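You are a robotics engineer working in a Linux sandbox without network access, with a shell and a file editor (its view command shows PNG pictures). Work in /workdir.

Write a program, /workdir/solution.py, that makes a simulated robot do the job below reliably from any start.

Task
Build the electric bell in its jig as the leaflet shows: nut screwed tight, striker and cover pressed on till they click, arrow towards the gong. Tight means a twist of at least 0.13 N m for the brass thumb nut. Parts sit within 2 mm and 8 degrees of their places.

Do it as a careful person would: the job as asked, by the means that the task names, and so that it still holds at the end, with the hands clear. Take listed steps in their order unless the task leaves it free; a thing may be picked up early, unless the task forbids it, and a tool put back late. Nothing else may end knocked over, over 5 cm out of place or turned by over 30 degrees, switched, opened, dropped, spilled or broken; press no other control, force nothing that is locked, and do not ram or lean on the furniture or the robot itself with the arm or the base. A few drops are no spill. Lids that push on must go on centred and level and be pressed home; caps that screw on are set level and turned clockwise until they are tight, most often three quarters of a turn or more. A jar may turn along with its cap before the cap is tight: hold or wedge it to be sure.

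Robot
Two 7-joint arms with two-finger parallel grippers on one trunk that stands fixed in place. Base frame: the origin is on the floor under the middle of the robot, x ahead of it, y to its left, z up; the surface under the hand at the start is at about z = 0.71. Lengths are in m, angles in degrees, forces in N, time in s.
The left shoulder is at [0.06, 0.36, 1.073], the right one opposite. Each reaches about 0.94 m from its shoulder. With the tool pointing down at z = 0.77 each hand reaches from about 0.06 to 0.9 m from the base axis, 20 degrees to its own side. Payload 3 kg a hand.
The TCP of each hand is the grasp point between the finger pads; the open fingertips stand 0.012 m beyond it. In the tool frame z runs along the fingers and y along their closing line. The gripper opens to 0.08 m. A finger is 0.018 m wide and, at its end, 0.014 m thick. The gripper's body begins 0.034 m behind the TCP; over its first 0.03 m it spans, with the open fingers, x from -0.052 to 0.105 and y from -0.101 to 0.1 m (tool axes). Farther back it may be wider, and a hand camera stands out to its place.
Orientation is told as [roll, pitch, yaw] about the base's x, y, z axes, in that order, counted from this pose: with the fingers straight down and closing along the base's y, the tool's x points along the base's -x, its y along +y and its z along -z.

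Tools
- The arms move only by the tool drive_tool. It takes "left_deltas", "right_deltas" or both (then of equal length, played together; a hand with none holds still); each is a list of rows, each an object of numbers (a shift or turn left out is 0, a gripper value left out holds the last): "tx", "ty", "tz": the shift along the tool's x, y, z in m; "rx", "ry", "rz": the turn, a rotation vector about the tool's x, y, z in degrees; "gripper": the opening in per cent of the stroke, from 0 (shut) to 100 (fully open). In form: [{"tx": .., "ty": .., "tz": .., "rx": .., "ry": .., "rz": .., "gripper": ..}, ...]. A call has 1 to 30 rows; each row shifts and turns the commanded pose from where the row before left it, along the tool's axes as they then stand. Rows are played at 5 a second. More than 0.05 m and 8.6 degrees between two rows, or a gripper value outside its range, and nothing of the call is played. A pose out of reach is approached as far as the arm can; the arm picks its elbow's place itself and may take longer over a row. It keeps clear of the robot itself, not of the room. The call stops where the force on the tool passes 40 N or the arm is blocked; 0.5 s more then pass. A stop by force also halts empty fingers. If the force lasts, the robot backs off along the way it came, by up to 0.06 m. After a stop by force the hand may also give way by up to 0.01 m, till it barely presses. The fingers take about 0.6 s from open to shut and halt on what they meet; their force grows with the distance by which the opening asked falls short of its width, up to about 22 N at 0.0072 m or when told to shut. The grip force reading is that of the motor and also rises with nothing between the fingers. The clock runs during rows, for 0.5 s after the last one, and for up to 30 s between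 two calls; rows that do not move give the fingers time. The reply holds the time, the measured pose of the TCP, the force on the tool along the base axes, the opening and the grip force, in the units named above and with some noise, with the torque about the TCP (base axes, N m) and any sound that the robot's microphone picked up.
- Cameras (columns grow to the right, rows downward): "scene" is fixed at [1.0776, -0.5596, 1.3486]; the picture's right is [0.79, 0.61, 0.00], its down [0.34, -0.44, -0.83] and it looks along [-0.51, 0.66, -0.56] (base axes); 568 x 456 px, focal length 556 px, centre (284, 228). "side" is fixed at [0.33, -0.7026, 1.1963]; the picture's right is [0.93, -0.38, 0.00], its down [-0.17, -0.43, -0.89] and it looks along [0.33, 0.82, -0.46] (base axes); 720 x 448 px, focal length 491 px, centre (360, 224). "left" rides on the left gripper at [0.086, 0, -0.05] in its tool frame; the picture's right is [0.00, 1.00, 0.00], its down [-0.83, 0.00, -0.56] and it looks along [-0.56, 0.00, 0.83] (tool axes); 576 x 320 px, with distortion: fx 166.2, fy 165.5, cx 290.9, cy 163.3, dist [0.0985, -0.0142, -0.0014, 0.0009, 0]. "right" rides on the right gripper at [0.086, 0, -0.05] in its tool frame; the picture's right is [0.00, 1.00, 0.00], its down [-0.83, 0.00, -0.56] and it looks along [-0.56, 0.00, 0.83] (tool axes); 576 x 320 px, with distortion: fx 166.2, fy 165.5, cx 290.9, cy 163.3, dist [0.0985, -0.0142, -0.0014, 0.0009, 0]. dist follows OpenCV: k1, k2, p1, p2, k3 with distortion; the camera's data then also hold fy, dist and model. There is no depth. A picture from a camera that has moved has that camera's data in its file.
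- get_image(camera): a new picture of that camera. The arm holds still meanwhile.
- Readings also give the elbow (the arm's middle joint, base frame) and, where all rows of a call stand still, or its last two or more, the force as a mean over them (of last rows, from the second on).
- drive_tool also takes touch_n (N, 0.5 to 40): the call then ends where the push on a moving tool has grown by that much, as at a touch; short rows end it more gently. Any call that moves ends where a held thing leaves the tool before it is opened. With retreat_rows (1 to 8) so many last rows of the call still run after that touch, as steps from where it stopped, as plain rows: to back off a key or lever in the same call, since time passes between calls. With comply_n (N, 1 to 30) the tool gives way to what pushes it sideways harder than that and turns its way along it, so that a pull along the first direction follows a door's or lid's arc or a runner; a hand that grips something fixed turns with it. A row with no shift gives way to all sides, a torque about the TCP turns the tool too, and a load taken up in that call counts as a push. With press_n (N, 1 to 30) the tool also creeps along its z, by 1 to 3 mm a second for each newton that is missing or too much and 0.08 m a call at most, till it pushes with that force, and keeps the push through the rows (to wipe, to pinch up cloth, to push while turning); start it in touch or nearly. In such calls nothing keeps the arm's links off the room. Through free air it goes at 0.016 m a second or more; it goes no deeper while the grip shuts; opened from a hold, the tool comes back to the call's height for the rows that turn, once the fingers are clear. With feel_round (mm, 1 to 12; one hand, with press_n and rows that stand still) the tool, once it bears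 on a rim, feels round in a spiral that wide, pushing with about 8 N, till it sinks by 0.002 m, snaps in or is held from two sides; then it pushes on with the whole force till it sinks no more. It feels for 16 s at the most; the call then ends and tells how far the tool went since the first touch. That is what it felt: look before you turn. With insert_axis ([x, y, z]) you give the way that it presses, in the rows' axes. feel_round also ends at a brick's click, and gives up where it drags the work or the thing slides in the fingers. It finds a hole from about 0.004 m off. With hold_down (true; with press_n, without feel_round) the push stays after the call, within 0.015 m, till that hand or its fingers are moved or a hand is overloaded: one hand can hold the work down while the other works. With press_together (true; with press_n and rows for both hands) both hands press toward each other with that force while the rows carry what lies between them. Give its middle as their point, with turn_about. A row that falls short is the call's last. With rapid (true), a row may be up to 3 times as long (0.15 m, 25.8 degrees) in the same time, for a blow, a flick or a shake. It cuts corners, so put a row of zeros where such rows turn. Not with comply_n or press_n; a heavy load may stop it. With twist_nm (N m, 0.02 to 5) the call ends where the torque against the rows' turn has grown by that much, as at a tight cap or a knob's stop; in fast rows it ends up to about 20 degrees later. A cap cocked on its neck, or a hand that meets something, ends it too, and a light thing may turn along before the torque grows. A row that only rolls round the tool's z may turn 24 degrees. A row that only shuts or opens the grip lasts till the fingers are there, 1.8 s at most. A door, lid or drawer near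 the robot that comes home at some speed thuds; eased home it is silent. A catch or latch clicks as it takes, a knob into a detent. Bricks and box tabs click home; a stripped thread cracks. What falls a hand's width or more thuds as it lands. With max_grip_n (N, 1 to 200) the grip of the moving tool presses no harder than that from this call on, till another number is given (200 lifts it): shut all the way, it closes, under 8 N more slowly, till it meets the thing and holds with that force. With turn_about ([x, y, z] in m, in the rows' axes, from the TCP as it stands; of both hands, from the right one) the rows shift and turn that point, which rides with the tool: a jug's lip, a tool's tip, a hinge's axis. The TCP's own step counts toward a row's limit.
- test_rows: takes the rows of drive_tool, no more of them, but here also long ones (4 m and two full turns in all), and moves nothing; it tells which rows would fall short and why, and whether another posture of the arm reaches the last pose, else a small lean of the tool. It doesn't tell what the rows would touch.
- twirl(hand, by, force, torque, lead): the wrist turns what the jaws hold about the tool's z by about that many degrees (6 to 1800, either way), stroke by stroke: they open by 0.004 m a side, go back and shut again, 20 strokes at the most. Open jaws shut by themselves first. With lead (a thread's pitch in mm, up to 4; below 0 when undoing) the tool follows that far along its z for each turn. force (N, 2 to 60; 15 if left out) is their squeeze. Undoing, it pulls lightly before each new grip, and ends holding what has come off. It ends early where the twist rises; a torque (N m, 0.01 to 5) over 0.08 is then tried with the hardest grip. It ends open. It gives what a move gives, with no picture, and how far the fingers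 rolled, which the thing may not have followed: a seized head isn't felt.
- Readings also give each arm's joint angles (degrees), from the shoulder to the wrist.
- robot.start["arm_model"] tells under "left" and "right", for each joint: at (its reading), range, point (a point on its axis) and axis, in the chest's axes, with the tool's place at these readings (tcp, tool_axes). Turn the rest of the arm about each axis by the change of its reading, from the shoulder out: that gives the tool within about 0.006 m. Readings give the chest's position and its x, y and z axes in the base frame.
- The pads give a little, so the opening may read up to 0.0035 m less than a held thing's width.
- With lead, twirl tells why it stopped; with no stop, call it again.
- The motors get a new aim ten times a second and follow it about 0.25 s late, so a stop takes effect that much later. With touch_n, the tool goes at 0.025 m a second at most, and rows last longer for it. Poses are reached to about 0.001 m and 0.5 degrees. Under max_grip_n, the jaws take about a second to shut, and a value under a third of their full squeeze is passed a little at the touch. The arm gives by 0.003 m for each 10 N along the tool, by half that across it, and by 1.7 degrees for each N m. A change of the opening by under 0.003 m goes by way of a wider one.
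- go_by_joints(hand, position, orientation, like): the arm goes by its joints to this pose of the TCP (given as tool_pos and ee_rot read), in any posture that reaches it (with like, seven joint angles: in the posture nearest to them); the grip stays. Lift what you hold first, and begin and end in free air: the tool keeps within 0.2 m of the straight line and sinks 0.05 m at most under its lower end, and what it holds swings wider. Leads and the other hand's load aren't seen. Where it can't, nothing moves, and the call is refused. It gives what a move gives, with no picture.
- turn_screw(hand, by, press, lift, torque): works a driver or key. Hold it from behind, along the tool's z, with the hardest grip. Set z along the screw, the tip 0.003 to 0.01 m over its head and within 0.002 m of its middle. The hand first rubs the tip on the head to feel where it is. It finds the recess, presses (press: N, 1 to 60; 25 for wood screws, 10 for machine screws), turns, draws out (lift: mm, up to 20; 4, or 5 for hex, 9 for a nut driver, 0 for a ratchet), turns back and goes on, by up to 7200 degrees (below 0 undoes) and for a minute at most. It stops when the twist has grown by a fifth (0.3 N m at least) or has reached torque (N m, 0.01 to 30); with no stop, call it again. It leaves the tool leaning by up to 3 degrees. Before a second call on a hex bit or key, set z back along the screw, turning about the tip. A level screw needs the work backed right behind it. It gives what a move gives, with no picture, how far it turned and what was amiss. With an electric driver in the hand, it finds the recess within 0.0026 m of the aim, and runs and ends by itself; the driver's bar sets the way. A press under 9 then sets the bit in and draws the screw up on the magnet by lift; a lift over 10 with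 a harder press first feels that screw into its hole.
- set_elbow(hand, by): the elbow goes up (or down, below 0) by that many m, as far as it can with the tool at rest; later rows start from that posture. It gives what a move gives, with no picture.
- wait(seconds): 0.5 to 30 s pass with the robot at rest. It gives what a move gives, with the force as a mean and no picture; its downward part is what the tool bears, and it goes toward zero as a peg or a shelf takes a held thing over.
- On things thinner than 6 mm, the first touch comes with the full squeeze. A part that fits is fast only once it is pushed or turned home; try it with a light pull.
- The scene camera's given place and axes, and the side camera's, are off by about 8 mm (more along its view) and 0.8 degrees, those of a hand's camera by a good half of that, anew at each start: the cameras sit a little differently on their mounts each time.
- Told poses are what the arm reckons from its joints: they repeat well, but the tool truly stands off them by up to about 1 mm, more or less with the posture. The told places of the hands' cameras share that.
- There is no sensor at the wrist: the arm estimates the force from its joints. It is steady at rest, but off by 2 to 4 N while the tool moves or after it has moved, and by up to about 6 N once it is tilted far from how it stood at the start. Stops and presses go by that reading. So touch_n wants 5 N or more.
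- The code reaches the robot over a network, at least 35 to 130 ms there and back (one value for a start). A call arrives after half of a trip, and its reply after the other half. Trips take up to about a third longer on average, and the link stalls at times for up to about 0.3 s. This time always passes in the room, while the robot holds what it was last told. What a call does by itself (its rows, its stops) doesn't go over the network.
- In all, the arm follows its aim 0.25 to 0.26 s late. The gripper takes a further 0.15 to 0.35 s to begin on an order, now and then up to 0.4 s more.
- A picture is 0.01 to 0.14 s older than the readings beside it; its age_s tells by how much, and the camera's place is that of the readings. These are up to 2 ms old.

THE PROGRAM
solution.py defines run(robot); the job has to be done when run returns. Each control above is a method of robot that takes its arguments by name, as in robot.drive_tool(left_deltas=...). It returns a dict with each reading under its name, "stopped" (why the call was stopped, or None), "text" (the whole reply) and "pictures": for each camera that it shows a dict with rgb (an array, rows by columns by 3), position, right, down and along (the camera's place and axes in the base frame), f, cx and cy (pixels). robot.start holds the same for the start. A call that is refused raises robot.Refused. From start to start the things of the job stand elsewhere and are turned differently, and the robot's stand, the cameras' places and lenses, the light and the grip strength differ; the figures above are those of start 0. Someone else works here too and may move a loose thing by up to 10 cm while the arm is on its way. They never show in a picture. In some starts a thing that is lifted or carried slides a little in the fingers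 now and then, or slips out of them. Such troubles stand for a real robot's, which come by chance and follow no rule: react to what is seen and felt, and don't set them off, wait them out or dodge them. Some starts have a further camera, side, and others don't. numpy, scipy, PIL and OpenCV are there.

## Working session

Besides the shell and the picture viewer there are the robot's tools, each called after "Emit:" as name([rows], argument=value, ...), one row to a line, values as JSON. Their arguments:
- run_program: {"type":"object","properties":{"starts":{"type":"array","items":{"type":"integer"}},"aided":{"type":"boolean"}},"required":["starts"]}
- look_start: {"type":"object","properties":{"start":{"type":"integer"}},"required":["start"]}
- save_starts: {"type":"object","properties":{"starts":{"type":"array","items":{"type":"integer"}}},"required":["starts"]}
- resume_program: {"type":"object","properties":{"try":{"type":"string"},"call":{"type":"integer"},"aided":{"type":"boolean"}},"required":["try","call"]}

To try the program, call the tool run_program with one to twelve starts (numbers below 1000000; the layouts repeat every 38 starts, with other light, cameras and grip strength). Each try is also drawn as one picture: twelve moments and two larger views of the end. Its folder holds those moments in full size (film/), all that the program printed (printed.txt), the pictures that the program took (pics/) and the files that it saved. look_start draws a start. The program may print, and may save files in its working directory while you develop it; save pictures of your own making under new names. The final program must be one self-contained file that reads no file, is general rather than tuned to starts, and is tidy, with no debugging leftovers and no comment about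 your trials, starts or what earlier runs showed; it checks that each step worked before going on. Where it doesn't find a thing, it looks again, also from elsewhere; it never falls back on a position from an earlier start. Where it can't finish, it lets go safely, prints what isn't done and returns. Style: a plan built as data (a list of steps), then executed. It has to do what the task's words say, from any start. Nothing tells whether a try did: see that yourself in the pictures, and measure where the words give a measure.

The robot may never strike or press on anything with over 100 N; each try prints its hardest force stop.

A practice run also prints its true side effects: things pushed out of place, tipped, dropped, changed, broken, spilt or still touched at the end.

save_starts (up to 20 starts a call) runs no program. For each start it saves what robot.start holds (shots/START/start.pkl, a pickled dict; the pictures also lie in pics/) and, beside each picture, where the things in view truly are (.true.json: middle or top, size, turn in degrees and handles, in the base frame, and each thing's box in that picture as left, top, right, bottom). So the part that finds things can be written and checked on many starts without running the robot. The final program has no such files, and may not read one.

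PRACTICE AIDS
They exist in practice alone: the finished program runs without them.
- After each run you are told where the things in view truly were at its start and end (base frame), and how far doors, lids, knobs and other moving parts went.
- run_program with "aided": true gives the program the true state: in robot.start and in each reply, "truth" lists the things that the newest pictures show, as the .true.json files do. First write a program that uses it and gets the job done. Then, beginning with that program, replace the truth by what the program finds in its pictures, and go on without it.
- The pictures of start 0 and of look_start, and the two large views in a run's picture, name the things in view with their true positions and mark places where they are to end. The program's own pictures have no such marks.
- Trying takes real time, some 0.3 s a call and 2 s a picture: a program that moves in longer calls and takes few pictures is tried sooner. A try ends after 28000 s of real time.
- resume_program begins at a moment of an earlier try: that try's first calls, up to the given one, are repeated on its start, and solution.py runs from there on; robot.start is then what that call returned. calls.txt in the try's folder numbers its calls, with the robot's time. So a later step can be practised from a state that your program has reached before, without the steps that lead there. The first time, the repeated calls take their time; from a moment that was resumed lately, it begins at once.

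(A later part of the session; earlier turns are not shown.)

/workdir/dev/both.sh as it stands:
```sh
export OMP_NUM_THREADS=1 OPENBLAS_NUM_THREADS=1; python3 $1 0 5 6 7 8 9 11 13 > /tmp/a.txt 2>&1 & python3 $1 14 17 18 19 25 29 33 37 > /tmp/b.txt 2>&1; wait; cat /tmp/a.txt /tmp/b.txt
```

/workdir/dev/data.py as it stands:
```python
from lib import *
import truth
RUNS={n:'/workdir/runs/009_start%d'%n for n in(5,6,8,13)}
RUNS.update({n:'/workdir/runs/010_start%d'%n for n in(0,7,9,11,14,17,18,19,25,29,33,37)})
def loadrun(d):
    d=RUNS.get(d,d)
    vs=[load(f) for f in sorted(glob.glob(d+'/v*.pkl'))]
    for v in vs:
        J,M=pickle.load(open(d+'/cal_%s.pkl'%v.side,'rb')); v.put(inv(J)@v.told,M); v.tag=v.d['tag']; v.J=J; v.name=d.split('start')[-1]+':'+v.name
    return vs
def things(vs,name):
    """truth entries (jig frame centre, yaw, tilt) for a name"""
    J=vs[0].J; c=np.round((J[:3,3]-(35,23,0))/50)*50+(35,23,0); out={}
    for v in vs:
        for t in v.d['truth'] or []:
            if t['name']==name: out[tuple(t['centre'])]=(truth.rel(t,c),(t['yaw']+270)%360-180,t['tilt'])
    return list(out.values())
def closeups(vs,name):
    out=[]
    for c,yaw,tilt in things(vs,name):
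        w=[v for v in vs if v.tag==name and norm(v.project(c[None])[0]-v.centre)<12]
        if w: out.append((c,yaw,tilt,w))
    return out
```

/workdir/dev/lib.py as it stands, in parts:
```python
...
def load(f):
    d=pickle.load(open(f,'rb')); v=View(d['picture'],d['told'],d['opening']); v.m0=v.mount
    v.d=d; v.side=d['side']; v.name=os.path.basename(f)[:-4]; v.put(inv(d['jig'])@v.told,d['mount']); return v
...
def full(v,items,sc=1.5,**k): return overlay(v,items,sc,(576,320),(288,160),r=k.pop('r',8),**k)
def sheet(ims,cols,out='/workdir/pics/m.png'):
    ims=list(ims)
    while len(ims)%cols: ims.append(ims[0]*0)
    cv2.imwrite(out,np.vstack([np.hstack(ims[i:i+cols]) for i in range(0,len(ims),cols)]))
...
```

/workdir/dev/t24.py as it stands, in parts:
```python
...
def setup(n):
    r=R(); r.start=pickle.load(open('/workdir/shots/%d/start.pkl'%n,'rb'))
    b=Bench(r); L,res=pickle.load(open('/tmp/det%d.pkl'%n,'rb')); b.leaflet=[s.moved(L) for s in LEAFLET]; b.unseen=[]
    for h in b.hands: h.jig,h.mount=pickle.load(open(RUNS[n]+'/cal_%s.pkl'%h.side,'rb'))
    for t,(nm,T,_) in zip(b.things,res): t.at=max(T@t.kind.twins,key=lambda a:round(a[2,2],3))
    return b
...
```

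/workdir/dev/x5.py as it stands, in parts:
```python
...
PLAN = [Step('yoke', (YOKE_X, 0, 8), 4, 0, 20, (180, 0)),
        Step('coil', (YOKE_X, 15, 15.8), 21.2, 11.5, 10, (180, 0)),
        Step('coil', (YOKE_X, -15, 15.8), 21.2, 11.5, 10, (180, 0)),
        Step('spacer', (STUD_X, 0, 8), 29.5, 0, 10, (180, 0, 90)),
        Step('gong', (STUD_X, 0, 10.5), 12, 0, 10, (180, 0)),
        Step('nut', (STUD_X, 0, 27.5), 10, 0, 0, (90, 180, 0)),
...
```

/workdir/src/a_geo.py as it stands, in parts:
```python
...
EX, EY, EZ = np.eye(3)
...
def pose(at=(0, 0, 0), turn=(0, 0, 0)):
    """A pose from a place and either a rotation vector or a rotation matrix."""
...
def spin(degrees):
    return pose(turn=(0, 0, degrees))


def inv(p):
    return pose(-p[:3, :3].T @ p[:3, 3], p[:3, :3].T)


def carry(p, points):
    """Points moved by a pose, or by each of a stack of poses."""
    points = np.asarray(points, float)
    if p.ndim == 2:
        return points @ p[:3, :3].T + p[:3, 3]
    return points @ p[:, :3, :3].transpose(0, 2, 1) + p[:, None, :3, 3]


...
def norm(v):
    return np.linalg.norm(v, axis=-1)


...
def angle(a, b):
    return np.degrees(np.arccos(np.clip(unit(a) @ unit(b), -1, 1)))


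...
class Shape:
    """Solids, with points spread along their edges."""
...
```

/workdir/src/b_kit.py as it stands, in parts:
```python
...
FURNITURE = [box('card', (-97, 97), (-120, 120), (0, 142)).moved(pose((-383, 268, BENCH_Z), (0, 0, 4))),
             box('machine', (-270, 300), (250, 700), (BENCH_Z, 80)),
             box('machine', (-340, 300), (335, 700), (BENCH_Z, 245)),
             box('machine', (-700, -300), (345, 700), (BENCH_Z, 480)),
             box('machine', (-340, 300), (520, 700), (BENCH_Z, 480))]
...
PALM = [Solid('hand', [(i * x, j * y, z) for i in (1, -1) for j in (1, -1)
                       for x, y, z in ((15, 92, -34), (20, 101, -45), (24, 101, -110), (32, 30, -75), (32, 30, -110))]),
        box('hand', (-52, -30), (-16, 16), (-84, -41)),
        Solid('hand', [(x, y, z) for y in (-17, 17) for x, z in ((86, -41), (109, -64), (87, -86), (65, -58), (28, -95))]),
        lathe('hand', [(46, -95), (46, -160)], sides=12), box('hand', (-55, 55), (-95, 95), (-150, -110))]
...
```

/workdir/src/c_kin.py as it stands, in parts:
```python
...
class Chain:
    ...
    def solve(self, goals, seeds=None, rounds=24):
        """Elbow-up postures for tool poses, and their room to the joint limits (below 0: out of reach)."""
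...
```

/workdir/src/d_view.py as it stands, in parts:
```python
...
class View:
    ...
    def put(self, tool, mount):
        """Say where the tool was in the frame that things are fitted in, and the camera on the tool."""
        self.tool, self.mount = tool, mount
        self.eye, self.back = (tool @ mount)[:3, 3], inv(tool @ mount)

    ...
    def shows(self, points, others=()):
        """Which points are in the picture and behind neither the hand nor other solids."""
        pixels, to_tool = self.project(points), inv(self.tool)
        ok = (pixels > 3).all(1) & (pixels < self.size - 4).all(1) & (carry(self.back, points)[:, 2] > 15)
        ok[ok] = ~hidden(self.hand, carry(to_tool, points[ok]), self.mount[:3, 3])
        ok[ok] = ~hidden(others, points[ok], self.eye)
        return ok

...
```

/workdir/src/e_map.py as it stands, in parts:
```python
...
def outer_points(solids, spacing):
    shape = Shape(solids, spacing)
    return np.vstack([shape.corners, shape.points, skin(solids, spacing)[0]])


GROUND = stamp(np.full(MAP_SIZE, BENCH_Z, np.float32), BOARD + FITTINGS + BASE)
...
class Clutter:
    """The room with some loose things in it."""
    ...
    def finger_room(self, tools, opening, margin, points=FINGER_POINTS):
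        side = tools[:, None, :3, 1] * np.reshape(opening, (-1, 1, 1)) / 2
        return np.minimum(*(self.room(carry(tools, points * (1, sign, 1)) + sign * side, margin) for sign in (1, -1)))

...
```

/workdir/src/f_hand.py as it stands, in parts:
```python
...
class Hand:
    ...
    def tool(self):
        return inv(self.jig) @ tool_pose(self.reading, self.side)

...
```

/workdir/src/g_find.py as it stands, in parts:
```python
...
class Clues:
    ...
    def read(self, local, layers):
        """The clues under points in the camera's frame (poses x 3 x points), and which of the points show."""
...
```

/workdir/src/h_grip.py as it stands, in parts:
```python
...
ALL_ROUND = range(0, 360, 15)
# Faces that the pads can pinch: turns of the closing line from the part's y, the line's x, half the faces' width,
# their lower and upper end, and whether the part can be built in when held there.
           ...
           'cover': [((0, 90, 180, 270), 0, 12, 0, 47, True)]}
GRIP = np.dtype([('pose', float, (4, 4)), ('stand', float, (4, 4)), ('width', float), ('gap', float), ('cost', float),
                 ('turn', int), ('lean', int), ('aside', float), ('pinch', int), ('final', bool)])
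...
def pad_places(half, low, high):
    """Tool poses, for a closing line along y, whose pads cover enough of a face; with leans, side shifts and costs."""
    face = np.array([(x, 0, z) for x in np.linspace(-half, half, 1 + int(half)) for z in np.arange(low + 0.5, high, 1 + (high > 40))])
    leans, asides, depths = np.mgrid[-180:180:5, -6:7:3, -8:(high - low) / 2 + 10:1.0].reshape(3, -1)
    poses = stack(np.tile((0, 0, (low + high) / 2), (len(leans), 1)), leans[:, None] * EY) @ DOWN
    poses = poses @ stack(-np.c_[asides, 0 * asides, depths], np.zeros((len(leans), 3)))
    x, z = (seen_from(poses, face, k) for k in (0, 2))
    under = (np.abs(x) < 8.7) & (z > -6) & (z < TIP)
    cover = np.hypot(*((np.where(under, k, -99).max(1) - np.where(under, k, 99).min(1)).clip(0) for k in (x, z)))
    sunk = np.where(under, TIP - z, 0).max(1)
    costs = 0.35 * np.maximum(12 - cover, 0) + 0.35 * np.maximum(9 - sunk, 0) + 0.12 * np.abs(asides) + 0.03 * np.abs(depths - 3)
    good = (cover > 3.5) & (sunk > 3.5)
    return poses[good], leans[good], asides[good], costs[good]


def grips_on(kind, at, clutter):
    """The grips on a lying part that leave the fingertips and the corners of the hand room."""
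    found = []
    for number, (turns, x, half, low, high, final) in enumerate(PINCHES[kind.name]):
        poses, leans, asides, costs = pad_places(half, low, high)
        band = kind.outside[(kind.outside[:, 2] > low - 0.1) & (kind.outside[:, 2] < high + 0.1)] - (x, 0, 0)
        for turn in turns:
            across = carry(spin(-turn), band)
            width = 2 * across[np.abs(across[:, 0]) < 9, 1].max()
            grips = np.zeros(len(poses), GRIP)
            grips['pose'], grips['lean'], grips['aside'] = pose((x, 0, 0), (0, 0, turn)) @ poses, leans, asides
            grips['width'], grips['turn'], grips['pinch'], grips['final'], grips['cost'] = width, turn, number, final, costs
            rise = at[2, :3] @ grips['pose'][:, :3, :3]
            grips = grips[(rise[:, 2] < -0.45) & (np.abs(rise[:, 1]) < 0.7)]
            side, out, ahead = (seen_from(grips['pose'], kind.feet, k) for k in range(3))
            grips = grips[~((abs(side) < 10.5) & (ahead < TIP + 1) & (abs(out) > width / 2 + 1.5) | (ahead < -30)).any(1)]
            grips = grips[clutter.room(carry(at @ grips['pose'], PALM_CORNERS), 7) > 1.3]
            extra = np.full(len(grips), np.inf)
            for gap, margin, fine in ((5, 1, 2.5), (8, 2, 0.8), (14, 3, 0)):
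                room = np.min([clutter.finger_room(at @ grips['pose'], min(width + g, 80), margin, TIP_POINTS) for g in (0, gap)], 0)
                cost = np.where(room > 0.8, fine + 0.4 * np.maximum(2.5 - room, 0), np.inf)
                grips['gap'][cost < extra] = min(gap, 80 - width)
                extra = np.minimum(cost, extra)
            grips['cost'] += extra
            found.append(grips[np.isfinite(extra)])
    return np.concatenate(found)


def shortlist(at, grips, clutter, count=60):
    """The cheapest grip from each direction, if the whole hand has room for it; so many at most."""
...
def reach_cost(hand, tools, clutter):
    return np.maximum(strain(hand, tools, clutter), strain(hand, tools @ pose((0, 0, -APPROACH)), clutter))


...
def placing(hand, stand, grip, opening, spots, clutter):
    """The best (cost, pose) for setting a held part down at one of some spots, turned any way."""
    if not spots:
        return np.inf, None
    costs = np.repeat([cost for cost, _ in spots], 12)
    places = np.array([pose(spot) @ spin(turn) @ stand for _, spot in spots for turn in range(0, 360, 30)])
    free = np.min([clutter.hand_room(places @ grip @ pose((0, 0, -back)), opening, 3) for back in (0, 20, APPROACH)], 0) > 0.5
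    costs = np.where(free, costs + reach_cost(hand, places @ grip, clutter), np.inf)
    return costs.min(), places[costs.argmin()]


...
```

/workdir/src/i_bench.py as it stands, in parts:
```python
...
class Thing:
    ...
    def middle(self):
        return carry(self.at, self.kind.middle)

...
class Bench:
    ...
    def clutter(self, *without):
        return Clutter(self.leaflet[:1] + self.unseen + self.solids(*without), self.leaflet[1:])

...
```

View /workdir/pics/m.png

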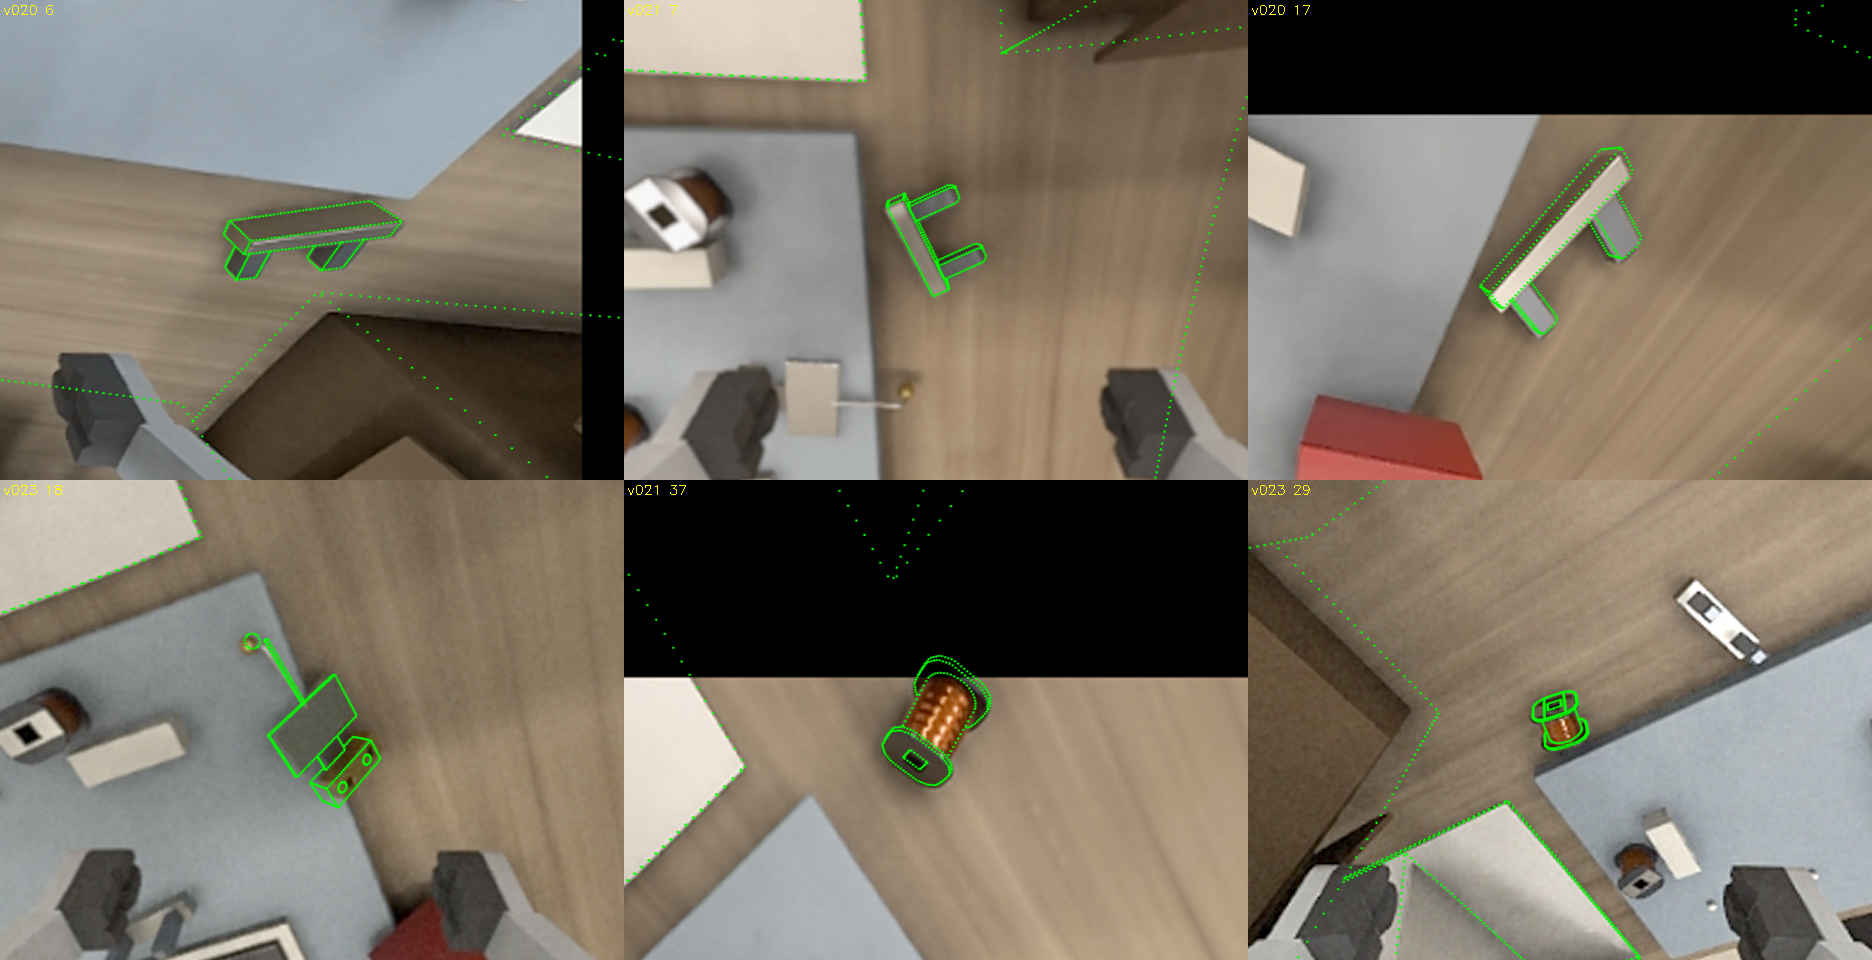

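```bash
cd /workdir/dev && cat > t30.py <<'E'
from t24 import *
b=setup(6); h=b.hands[0]
print(carry(inv(h.chain.tool),h.chain.points)); print(h.chain.axes@h.chain.tool[:3,:3]); print(h.chain.low,h.chain.high)
im=cv2.imread('/workdir/runs/011_start1/film.png'); print(im.shape)
print(sorted(os.listdir('/workdir/runs/011_start1/film')))
E
python3 t30.py
```

```text
[[ 553.58  -54.78   -6.4 ]
 [ 553.58  -54.78   -6.4 ]
 [ 543.68  -53.86 -322.2 ]
 [ 461.69  -45.74 -319.7 ]
 [  87.25   -8.66 -207.  ]
 [  87.25   -8.66 -207.  ]
 [  -0.34    0.08 -100.  ]]
[[-0.    0.   -1.  ]
 [ 0.09  1.   -0.  ]
 [-0.03  0.   -1.  ]
 [ 0.1   1.   -0.  ]
 [-0.87  0.09  0.48]
 [ 0.1   1.    0.  ]
 [-0.   -0.    1.  ]]
[-164.  -99. -164.    6. -164.  -33. -209.] [164.  99. 164. 174. 164. 179. 119.]
(1000, 1280, 3)
['00_0s.png', '01_26s.png', '02_52s.png', '03_108s.png', '04_135s.png', '05_172s.png', '06_205s.png', '07_257s.png', '08_319s.png', '09_436s.png', '10_635s.png', '11_780s.png']
```

View /workdir/runs/011_start1/film.png

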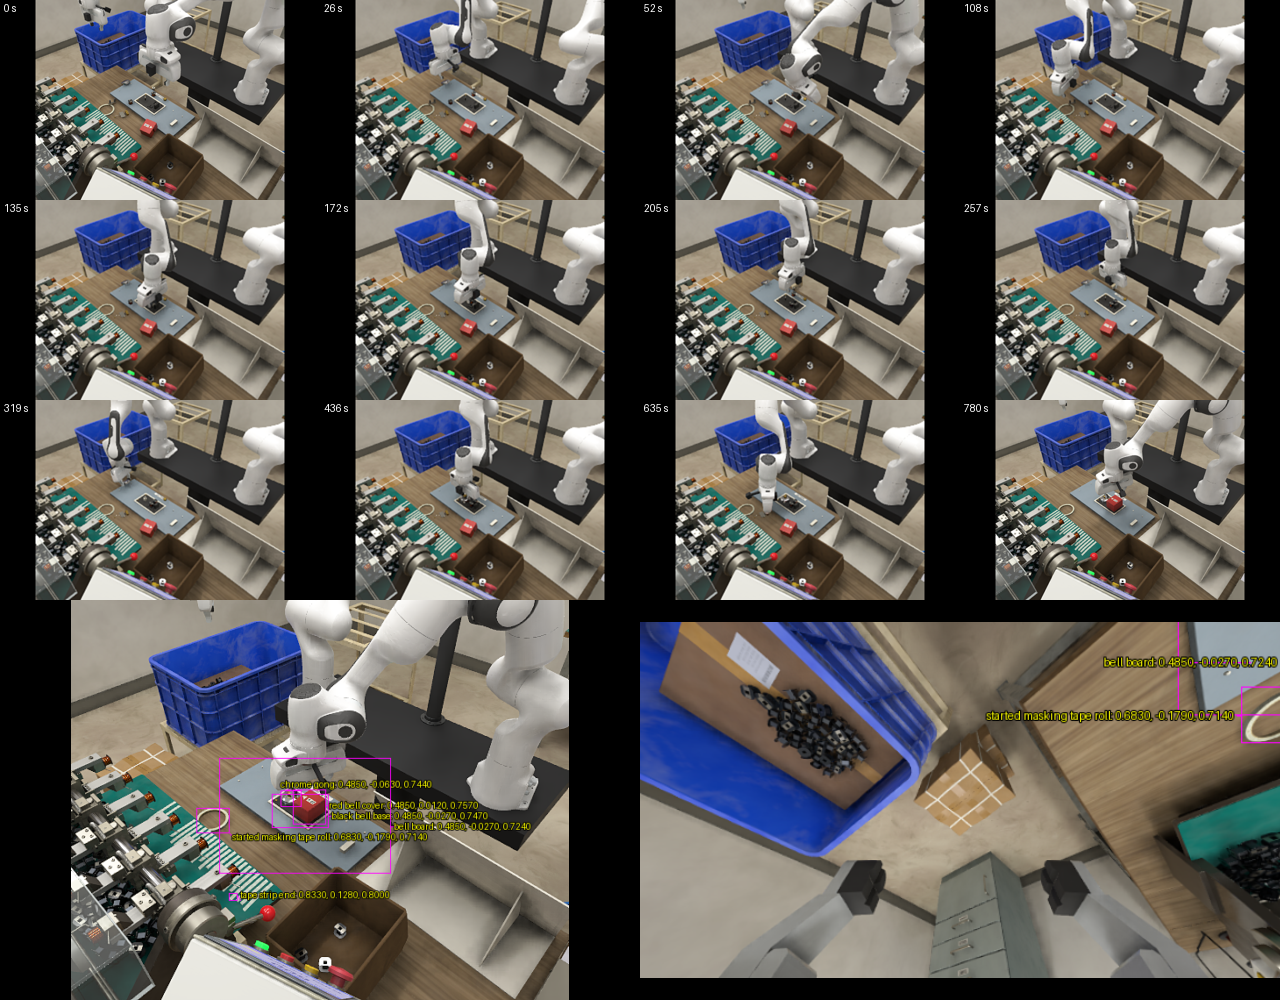

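```bash
cd /workdir && python3 - <<'E'
s=open('src/h_grip.py').read()
a=s.index('# Faces that the pads'); b=s.index('GRIP = np.dtype')
s=s[:a]+'''BOTH_WAYS = 0, 180


def endways(z):
    return pose((0, 0, z), np.c_[EY, EZ, EX])


# Faces that the pads can pinch: a frame in the part, turns of the closing line from that frame's y, half the faces'
# width, their lower and upper end, and whether the part can be built in when held there.
PINCHES = {'yoke': [(pose(), BOTH_WAYS, 3.5, 9, 27, True), (pose(), BOTH_WAYS, 5.8, 0, 7.8, False),
                    (pose(), (90, 270), 22, 0, 7.8, False), (endways(3.9), BOTH_WAYS, 9, -5.8, 5.8, False)],
           'coil': [(pose(), ALL_ROUND, 2, 0, 19, True), (endways(9.5), BOTH_WAYS, 8, -8, 8, False)],
           'spacer': [(pose(), ALL_ROUND, 0, 0, 18, True), (endways(9), BOTH_WAYS, 6, -6, 6, False)],
           'gong': [(pose(), ALL_ROUND, 0, 0, 9, True)],
           'nut': [(pose(), ALL_ROUND, 0, 0, 11.3, True), (endways(6.9), BOTH_WAYS, 5, -5, 5, False)],
           'striker': [(pose(), BOTH_WAYS, 5.9, 0, 11.6, True), (pose(), (90, 270), 15, 4.2, 11.6, True),
                       (pose((25, 0, 0)), BOTH_WAYS, 9, 2, 3.4, False)],
           'cover': [(pose(), (0, 90, 180, 270), 12, 0, 47, True)]}
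'''+s[b:]
s=s.replace("for number, (turns, x, half, low, high, final) in","for number, (frame, turns, half, low, high, final) in")
s=s.replace('''        band = kind.outside[(kind.outside[:, 2] > low - 0.1) & (kind.outside[:, 2] < high + 0.1)] - (x, 0, 0)
''','''        band = carry(inv(frame), kind.outside)
        band = band[(band[:, 2] > low - 0.1) & (band[:, 2] < high + 0.1)]
''').replace("pose((x, 0, 0), (0, 0, turn)) @ poses","frame @ spin(turn) @ poses")
s=s.replace("    leans, asides, depths = np.mgrid[-180:180:5, -6:7:3,","    wide = 6 if half < 14 else 15\n    leans, asides, depths = np.mgrid[-180:180:5, -wide:wide + 1:3,")
s=s.replace("np.linspace(-half, half, 1 + int(half)) for","np.linspace(-half, half, 1 + int(half)) for")
s=s.replace("costs = np.where(free, costs + reach_cost(hand, places @ grip, clutter), np.inf)","costs = np.where(free, costs + (1 + places[:, 1, 2]) / 2 + reach_cost(hand, places @ grip, clutter), np.inf)")
s=s.replace('''at one of some spots, turned any way."""''','''at one of some spots; a lying part best has its top to the robot."""''')
open('src/h_grip.py','w').write(s)
E
cd dev; time bash both.sh t28.py
```

```text
0 coil  [[-218. -127.   -1.] tilt 89] move c2.3 g1.1 gap14 r lean 50->29 to [-140.   10.   12.] tilt 10 (1.3s); direct 2.7
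0 nut  [[284.  -7.  -8.] tilt 179] move c5.2 g4.4 gap14 r lean 50->31 to [140.   0.  11.] tilt 98 (2.6s); [[140.   0.  10.] tilt 90] move c4.8 g4.1 gap14 l lean 40->30 to [140.  -0.  10.] tilt 19 (1.3s); direct 1.9
0 striker  [[-204.   74.    7.] tilt 8] move c3.2 g0.8 gap14 r lean 26->43 to [160.   0.  17.] tilt 8 (1.3s); direct 0.1
5 coil  [[-143. -127.   -1.] tilt 90] move c2.2 g1.1 gap14 r lean 51->29 to [-140.   10.   12.] tilt 10 (1.2s); direct 2.7
5 nut  [[259. -14.  -4.] tilt 80] move c5.7 g4.6 gap14 r lean 25->43 to [160. -10.   9.] tilt 11 (1.0s); direct 1.9
6 yoke  [[-244.  130.  -10.] tilt 95] STUCK
6 coil  direct 5.1
7 yoke  [[-205.  132.  -10.] tilt 95] move c6.5 g2.3 gap14 r lean 24->23 to [-70. 170. -10.] tilt 96 (0.5s); [[-70. 170. -10.] tilt 96] move c1.6 g0.2 gap14 l lean 3->3 to [150.   0.   5.] tilt 96 (1.1s); [[150.   0.   5.] tilt 96] move c5.2 g3.8 gap14 l lean 31->53 to [150.   0.  15.] tilt 11 (1.1s); direct 0.0
7 coil  direct 7.0
7 spacer  [[309. -32.  -6.] tilt 89] move c5.7 g3.8 gap14 r lean 49->31 to [190.  -0.  10.] tilt 8 (1.4s); direct 0.1
8 coil  [[-233. -120.   -2.] tilt 90] move c6.8 g5.3 gap14 r lean 23->48 to [-140.   10.   14.] tilt 25 (1.8s); direct 2.7
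9 coil  [[-171.  138.   -3.] tilt 89] move c0.9 g0.1 gap14 l lean 5->10 to [-140.   40.   12.] tilt 90 (1.4s); [[-140.   40.   12.] tilt 90] move c4.1 g2.7 gap14 r lean 14->48 to [140.  10.  14.] tilt 25 (1.6s); direct 2.7
9 striker  direct 4.8
11 yoke  [[-214.  124.    8.] tilt 21] move c2.8 g1.0 gap14 r lean 35->38 to [150.  30.  15.] tilt 6 (0.9s); direct 0.0
11 coil  direct 6.5
11 striker  [[-216.    7.   12.] tilt 16] move c2.7 g0.3 gap14 r lean 8->33 to [160.   0.  17.] tilt 8 (1.1s); direct 0.1
13 coil  [[-162. -120.   -5.] tilt 0] move c1.7 g0.1 gap14 r lean 0->0 to [-140.    0.   10.] tilt 0 (4.1s); direct 2.7
13 striker  [[-218.   34.    9.] tilt 13] move c3.1 g0.7 gap14 r lean 11->33 to [160.   0.  17.] tilt 8 (1.0s); direct 0.1
14 coil  [[ 10. 126.  -2.] tilt 89] move c1.7 g0.9 gap14 r lean 9->0 to [-140.   40.   12.] tilt 90 (1.9s); [[-140.   40.   12.] tilt 90] move c5.0 g2.7 gap14 l lean 14->48 to [-170.  190.   -1.] tilt 25 (1.7s); direct 5.6
17 yoke  [[-216.  130.  -10.] tilt 96] STUCK
17 coil  [[-211. -117.   -5.] tilt 0] move c1.3 g0.1 gap14 r lean 0->0 to [-140.   10.   10.] tilt 0 (2.8s); direct 2.7
17 coil  [[ -24. -116.   -5.] tilt 0] move c1.3 g0.1 gap14 r lean 0->0 to [-140.   10.   10.] tilt 0 (3.0s); direct 2.7
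18 coil  [[-224.   -5.   10.] tilt 0] move c1.3 g0.2 gap14 r lean 10->10 to [-140.   10.   10.] tilt 0 (3.3s); direct 2.7
18 striker  [[-190.   97.    5.] tilt 37] STUCK
19 coil  [[-250.   33.   10.] tilt 0] move c1.4 g0.3 gap14 l lean 15->14 to [-140.   20.   10.] tilt 0 (3.4s); direct 2.7
19 coil  [[133. 172.  -1.] tilt 16] move c1.3 g0.1 gap14 r lean 1->14 to [140.  40.  10.] tilt 0 (1.7s); direct 2.7
25 coil  [[-162.  136.   -1.] tilt 90] move c0.7 g0.0 gap14 l lean 4->4 to [-140.   40.   14.] tilt 90 (1.9s); [[-140.   40.   14.] tilt 90] move c2.3 g1.4 gap14 r lean 54->24 to [-140.   40.   12.] tilt 10 (1.4s); direct 2.7
29 coil  [[-218.  123.   -2.] tilt 90] move c4.2 g3.3 gap14 r lean 8->4 to [-140.   40.   12.] tilt 90 (1.1s); [[-140.   40.   12.] tilt 90] move c4.5 g2.7 gap14 l lean 14->48 to [140.  10.  14.] tilt 25 (1.3s); direct 2.7
33 coil  [[-250.  -51.   10.] tilt 0] move c1.6 g0.4 gap14 l lean 25->24 to [-140.   20.   10.] tilt 0 (3.1s); direct 2.7
37 coil  [[-237.  142.   -3.] tilt 89] STUCK
real	1m49.217s
user	3m30.977s
sys	0m1.398s
```

```bash
cd /workdir/dev && cat > t29.py <<'E'
from t24 import *
for n,name,x in ((6,'yoke',-244),(7,'yoke',-205),(17,'yoke',-216),(18,'striker',-190),(37,'coil',-237)):
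    b=setup(n); t=min([t for t in b.things if t.kind.name==name],key=lambda t:abs(t.middle[0]-x)); k=t.kind
    order=[s.part for s in PLAN]
    for o in b.things:
        if o.kind.name in order and order.index(o.kind.name)<order.index(name): o.at=None
    cl=b.clutter(t); g=grips_on(k,t.at,cl); s=shortlist(t.at,g,cl)
    print(n,name,'by pinch',np.bincount(g['pinch']),np.bincount(s['pinch']),[int(np.isfinite(reach_cost(h,t.at@s['pose'],cl)).sum()) if len(s) else 0 for h in b.hands],[(h.chain.solve(h.jig@t.at@s['pose'])[1]>4).sum() if len(s) else 0 for h in b.hands])
    import lib
    room=lib.__dict__['ROOM']; 
    e=Clutter([]); e.heights=GROUND.copy(); g0=grips_on(k,t.at,e); print('   ground only',np.bincount(g0['pinch']))
    for p in np.unique(g0['pinch']):
      for turn in np.unique(g0['turn'][g0['pinch']==p])[:4]:
        gg=g0[(g0['pinch']==p)&(g0['turn']==turn)]; best=gg[np.argmin(gg['cost']+.05*angle((t.at@gg['pose'])[:,:3,2],-EZ))]; T=t.at@best['pose']
        print('    pinch',p,turn,'lean',best['lean'],'cost %.1f'%best['cost'],'x',T[:3,0].round(1),'z',T[:3,2].round(1),'palm',[round(float(cl.room(carry(T,outer_points([q],14)),7))) for q in PALM],'fingers %.1f'%cl.finger_room(T[None],best['width']+best['gap'],1)[0])
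E
python3 t29.py
```

```text
6 yoke by pinch [ 0 62] [0 1] [0, 0] [np.int64(1), np.int64(1)]
   ground only [182 632]
    pinch 0 0 lean 95 cost 1.6 x [-0.4  0.9 -0. ] z [ 0. -0. -1.] palm [-78, 40, -88, -34, -19] fingers 1.8
    pinch 0 180 lean -95 cost 1.6 x [ 0.4 -0.9  0. ] z [ 0. -0. -1.] palm [-67, -88, 41, -34, -19] fingers 1.8
    pinch 1 0 lean 95 cost 0.3 x [-0.4  0.9 -0. ] z [ 0. -0. -1.] palm [34, 41, -88, -33, -19] fingers 2.2
    pinch 1 180 lean -95 cost 0.3 x [ 0.4 -0.9  0. ] z [ 0. -0. -1.] palm [34, -87, 29, -33, -19] fingers 2.2
7 yoke by pinch [66 78] [5] [1, 0] [np.int64(1), np.int64(5)]
   ground only [169 114   0  58]
    pinch 0 0 lean 95 cost 1.7 x [-0.4  0.9 -0. ] z [ 0.  0. -1.] palm [33, 41, -16, 94, -19] fingers 2.4
    pinch 0 180 lean -95 cost 1.7 x [ 0.4 -0.9  0. ] z [ 0.  0. -1.] palm [33, 56, 41, 94, -19] fingers 2.4
    pinch 1 0 lean 100 cost 2.1 x [-0.4  0.9  0.1] z [-0.   0.1 -1. ] palm [31, 36, 63, 91, 85] fingers 1.5
    pinch 1 180 lean -100 cost 2.1 x [ 0.4 -0.9 -0.1] z [-0.   0.1 -1. ] palm [31, 58, 22, 91, 85] fingers 1.5
    pinch 3 0 lean -30 cost 3.8 x [-0.8 -0.4 -0.5] z [ 0.5  0.1 -0.9] palm [-107, 68, 4, -30, -66] fingers -4.2
    pinch 3 180 lean 30 cost 3.8 x [0.8 0.4 0.5] z [ 0.5  0.1 -0.9] palm [-107, 14, 97, -30, -66] fingers -4.2
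17 yoke by pinch [] [] [0, 0] [0, 0]
   ground only [150 128]
    pinch 0 0 lean 100 cost 1.7 x [0.4 0.9 0.1] z [ 0.   0.1 -1. ] palm [-93, 38, 61, 92, -17] fingers 2.1
    pinch 0 180 lean -100 cost 1.7 x [-0.4 -0.9 -0.1] z [ 0.   0.1 -1. ] palm [-93, 57, 36, 92, -17] fingers 2.1
    pinch 1 0 lean 100 cost 1.9 x [0.4 0.9 0.1] z [ 0.   0.1 -1. ] palm [-93, 37, 60, 92, -17] fingers 1.9
    pinch 1 180 lean -100 cost 1.9 x [-0.4 -0.9 -0.1] z [ 0.   0.1 -1. ] palm [-93, 57, 35, 92, -17] fingers 1.9
18 striker by pinch [] [] [0, 0] [0, 0]
   ground only [ 22 832]
    pinch 0 0 lean 10 cost 5.0 x [ 1.   0.2 -0. ] z [ 0.1 -0.6 -0.8] palm [-53, 54, 42, 79, -34] fingers 1.1
    pinch 0 180 lean -10 cost 5.0 x [-1.  -0.2  0. ] z [ 0.1 -0.6 -0.8] palm [-58, 53, 53, 79, -34] fingers 1.1
    pinch 1 90 lean 30 cost 0.7 x [-0.2  1.  -0.1] z [-0.1 -0.1 -1. ] palm [-10, 59, 60, 108, 64] fingers 3.1
    pinch 1 270 lean -30 cost 0.7 x [ 0.2 -1.   0.1] z [-0.1 -0.1 -1. ] palm [-10, 64, 66, 108, 64] fingers 3.1
37 coil by pinch [232] [8] [0, 0] [np.int64(0), np.int64(8)]
   ground only [1987 2515]
    pinch 0 75 lean -90 cost 2.3 x [ 0.4 -0.9 -0. ] z [ 0.2  0.1 -1. ] palm [-66, -84, 42, -34, -36] fingers 1.8
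    pinch 0 90 lean -90 cost 0.0 x [ 0.4 -0.9 -0. ] z [-0.  0. -1.] palm [-72, 56, 24, -31, -16] fingers 2.5
    pinch 0 105 lean -85 cost 2.8 x [ 0.4 -0.9  0.1] z [-0.2 -0.2 -1. ] palm [-64, 54, 37, 101, -3] fingers 1.0
    pinch 0 255 lean 90 cost 2.3 x [-0.4  0.9  0. ] z [ 0.2  0.1 -1. ] palm [-76, 42, -84, -34, -36] fingers 1.8
    pinch 1 0 lean -90 cost 0.0 x [-0.9 -0.4  0. ] z [-0.  0. -1.] palm [-92, 55, 54, -31, -16] fingers 2.7
    pinch 1 180 lean 90 cost 0.0 x [ 0.9  0.4 -0. ] z [-0.  0. -1.] palm [-92, 56, 54, -31, -16] fingers 2.7
```

```bash
cd /workdir/dev && cat > t31.py <<'E'
from t24 import *
ims=[]
B=Shape(FURNITURE[:1],4)
for n in (6,17,18,37):
    vs=[load(f) for f in sorted(glob.glob(RUNS[n]+'/v*.pkl'))]
    for v in vs:
        j,m=pickle.load(open(RUNS[n]+'/cal_%s.pkl'%v.side,'rb')); v.put(inv(j)@v.told,m)
    P=np.array([[-280,141,z] for z in (-15,50,127)]+[[-283,200,127],[-283,200,-15],[-340,137,127]],float)
    vs=sorted(vs,key=lambda v:-v.shows(P).sum()+norm(v.eye-P[1])/1000)[:2]
    ims+=[full(v,[(B,np.eye(4))],1.6,label=str(n),g=.55) for v in vs]
sheet(ims,2)
E
python3 t31.py
```

```text
(no output)
```

View /workdir/pics/m.png

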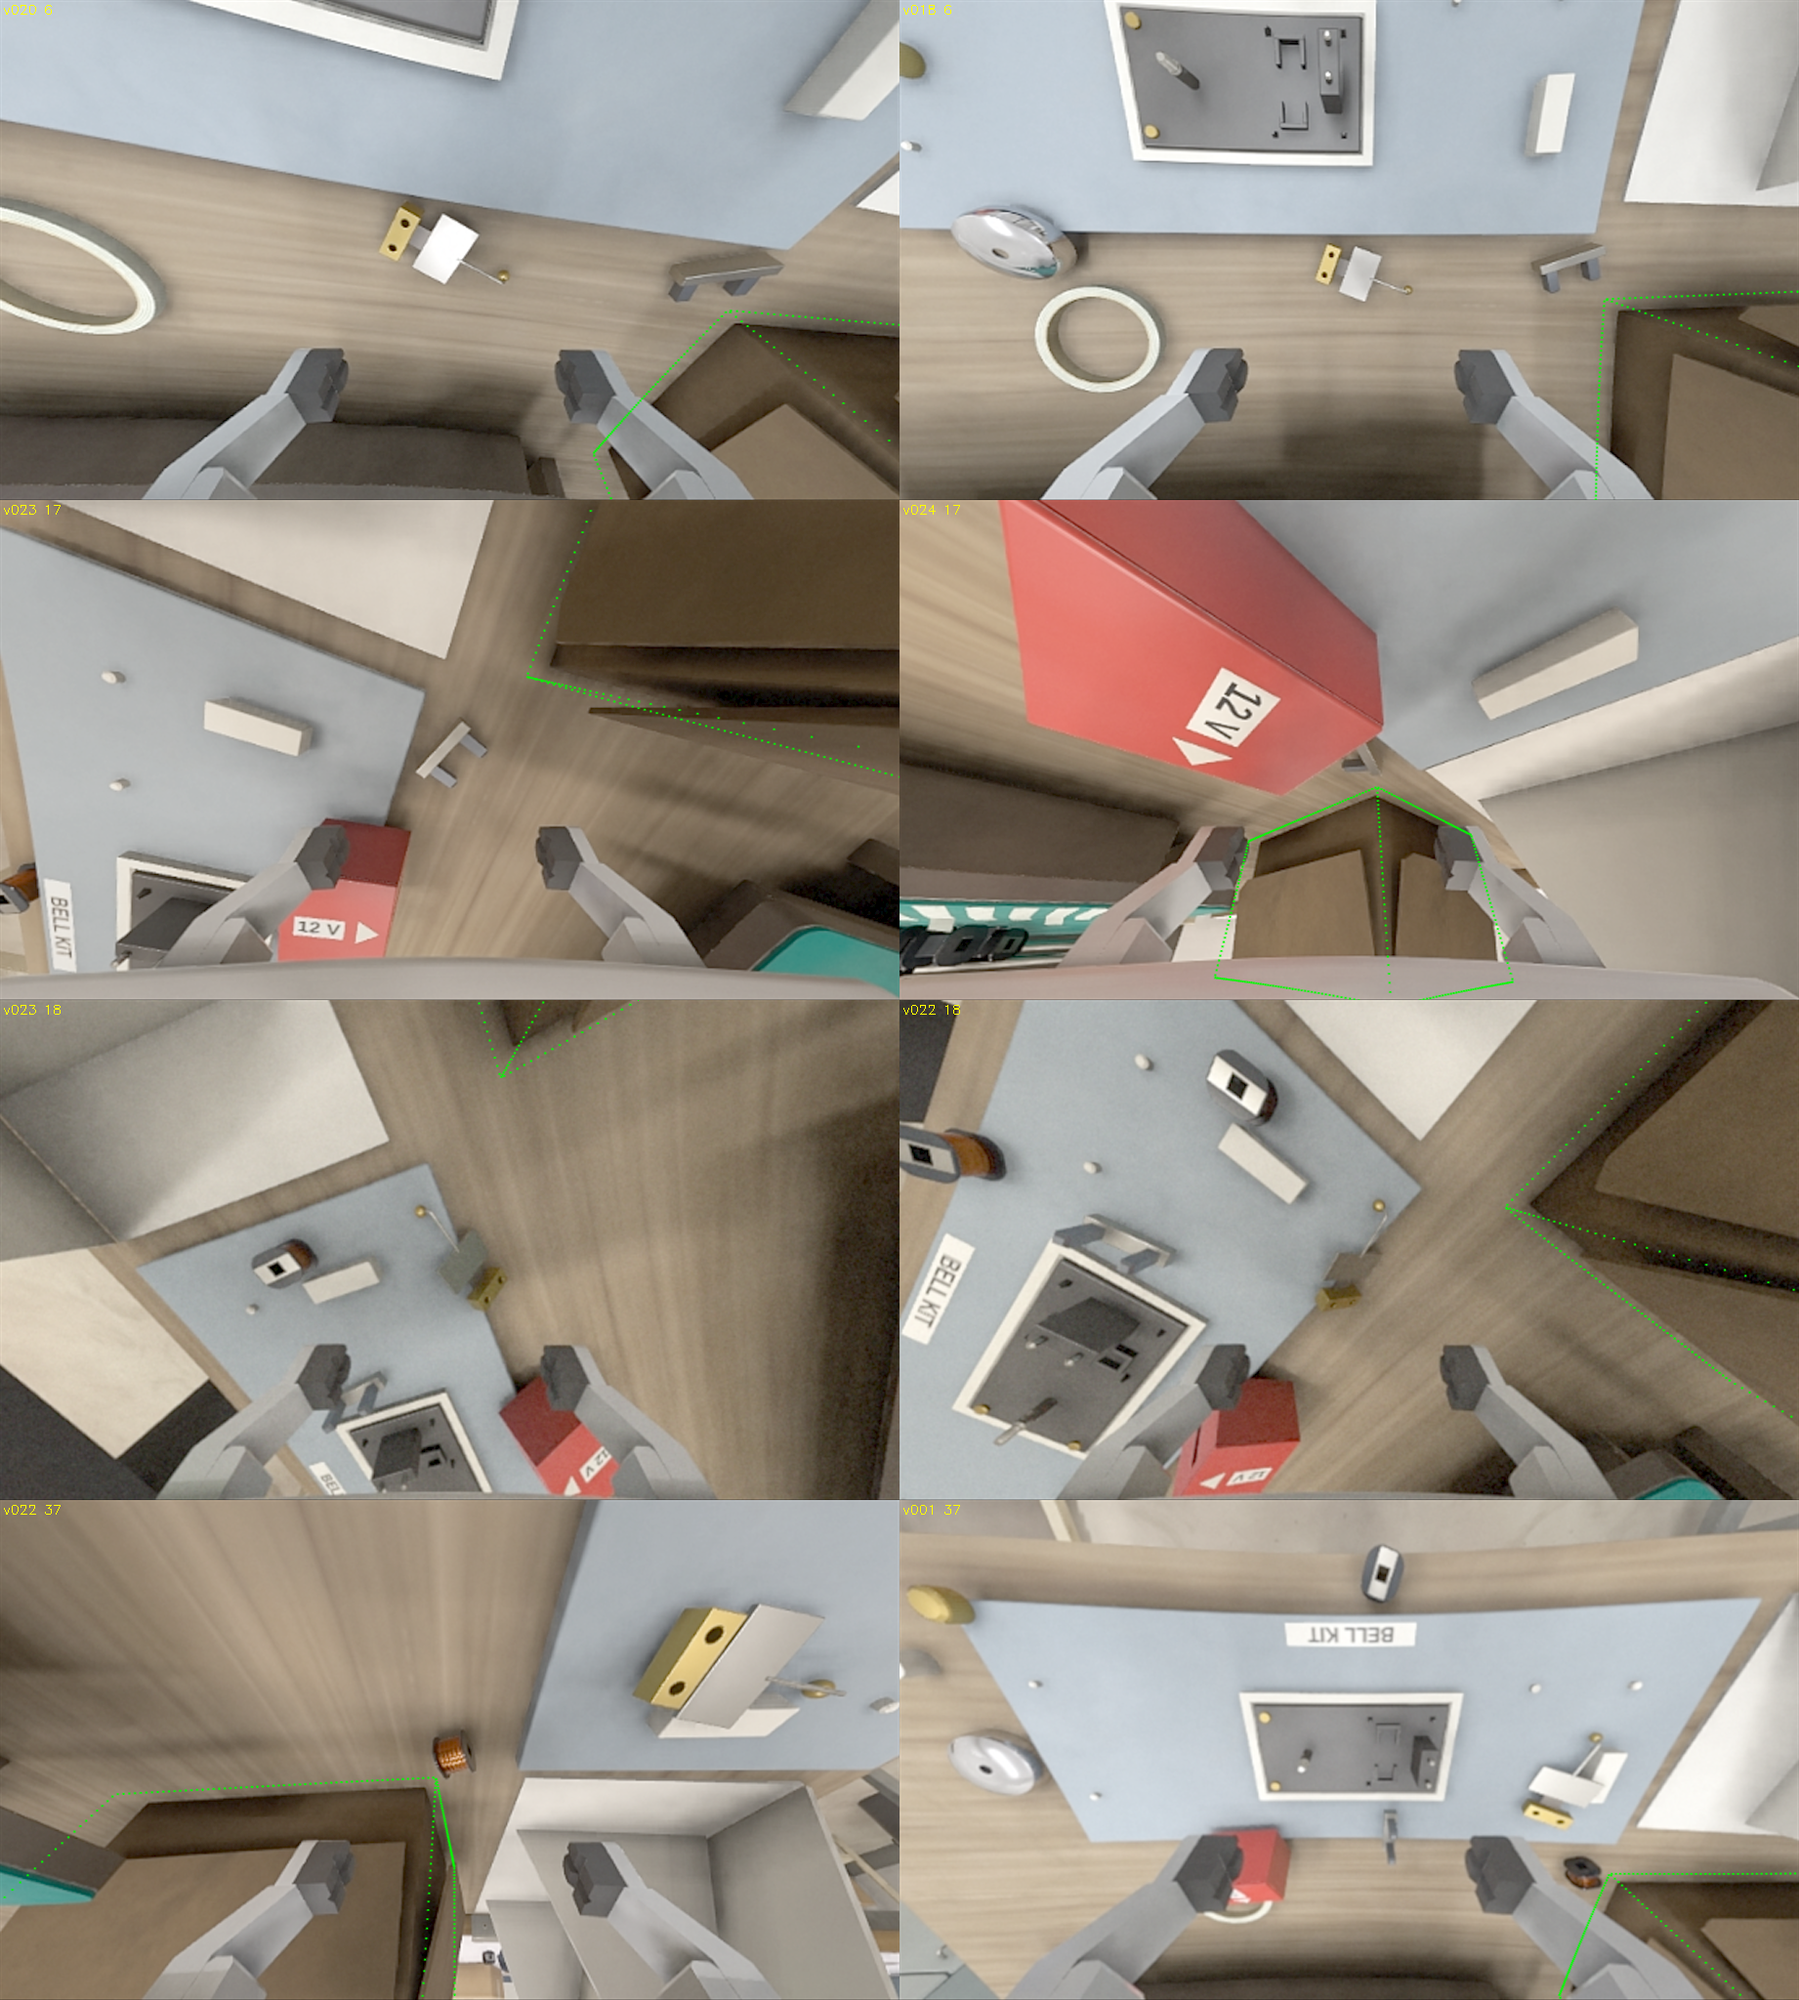

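```bash
cd /workdir && python3 -c "
import cv2,numpy as np
fs=['00_0s','04_135s','09_436s','11_780s','07_257s','10_635s']
ims=[cv2.imread('runs/011_start1/film/%s.png'%f) for f in fs]; print(ims[0].shape)
ims=[cv2.resize(i[0:300,130:430],None,fx=2,fy=2,interpolation=cv2.INTER_CUBIC) for i in ims]
cv2.imwrite('pics/m.png',np.vstack([np.hstack(ims[:3]),np.hstack(ims[3:])]))"
```

```text
(400, 640, 3)
```

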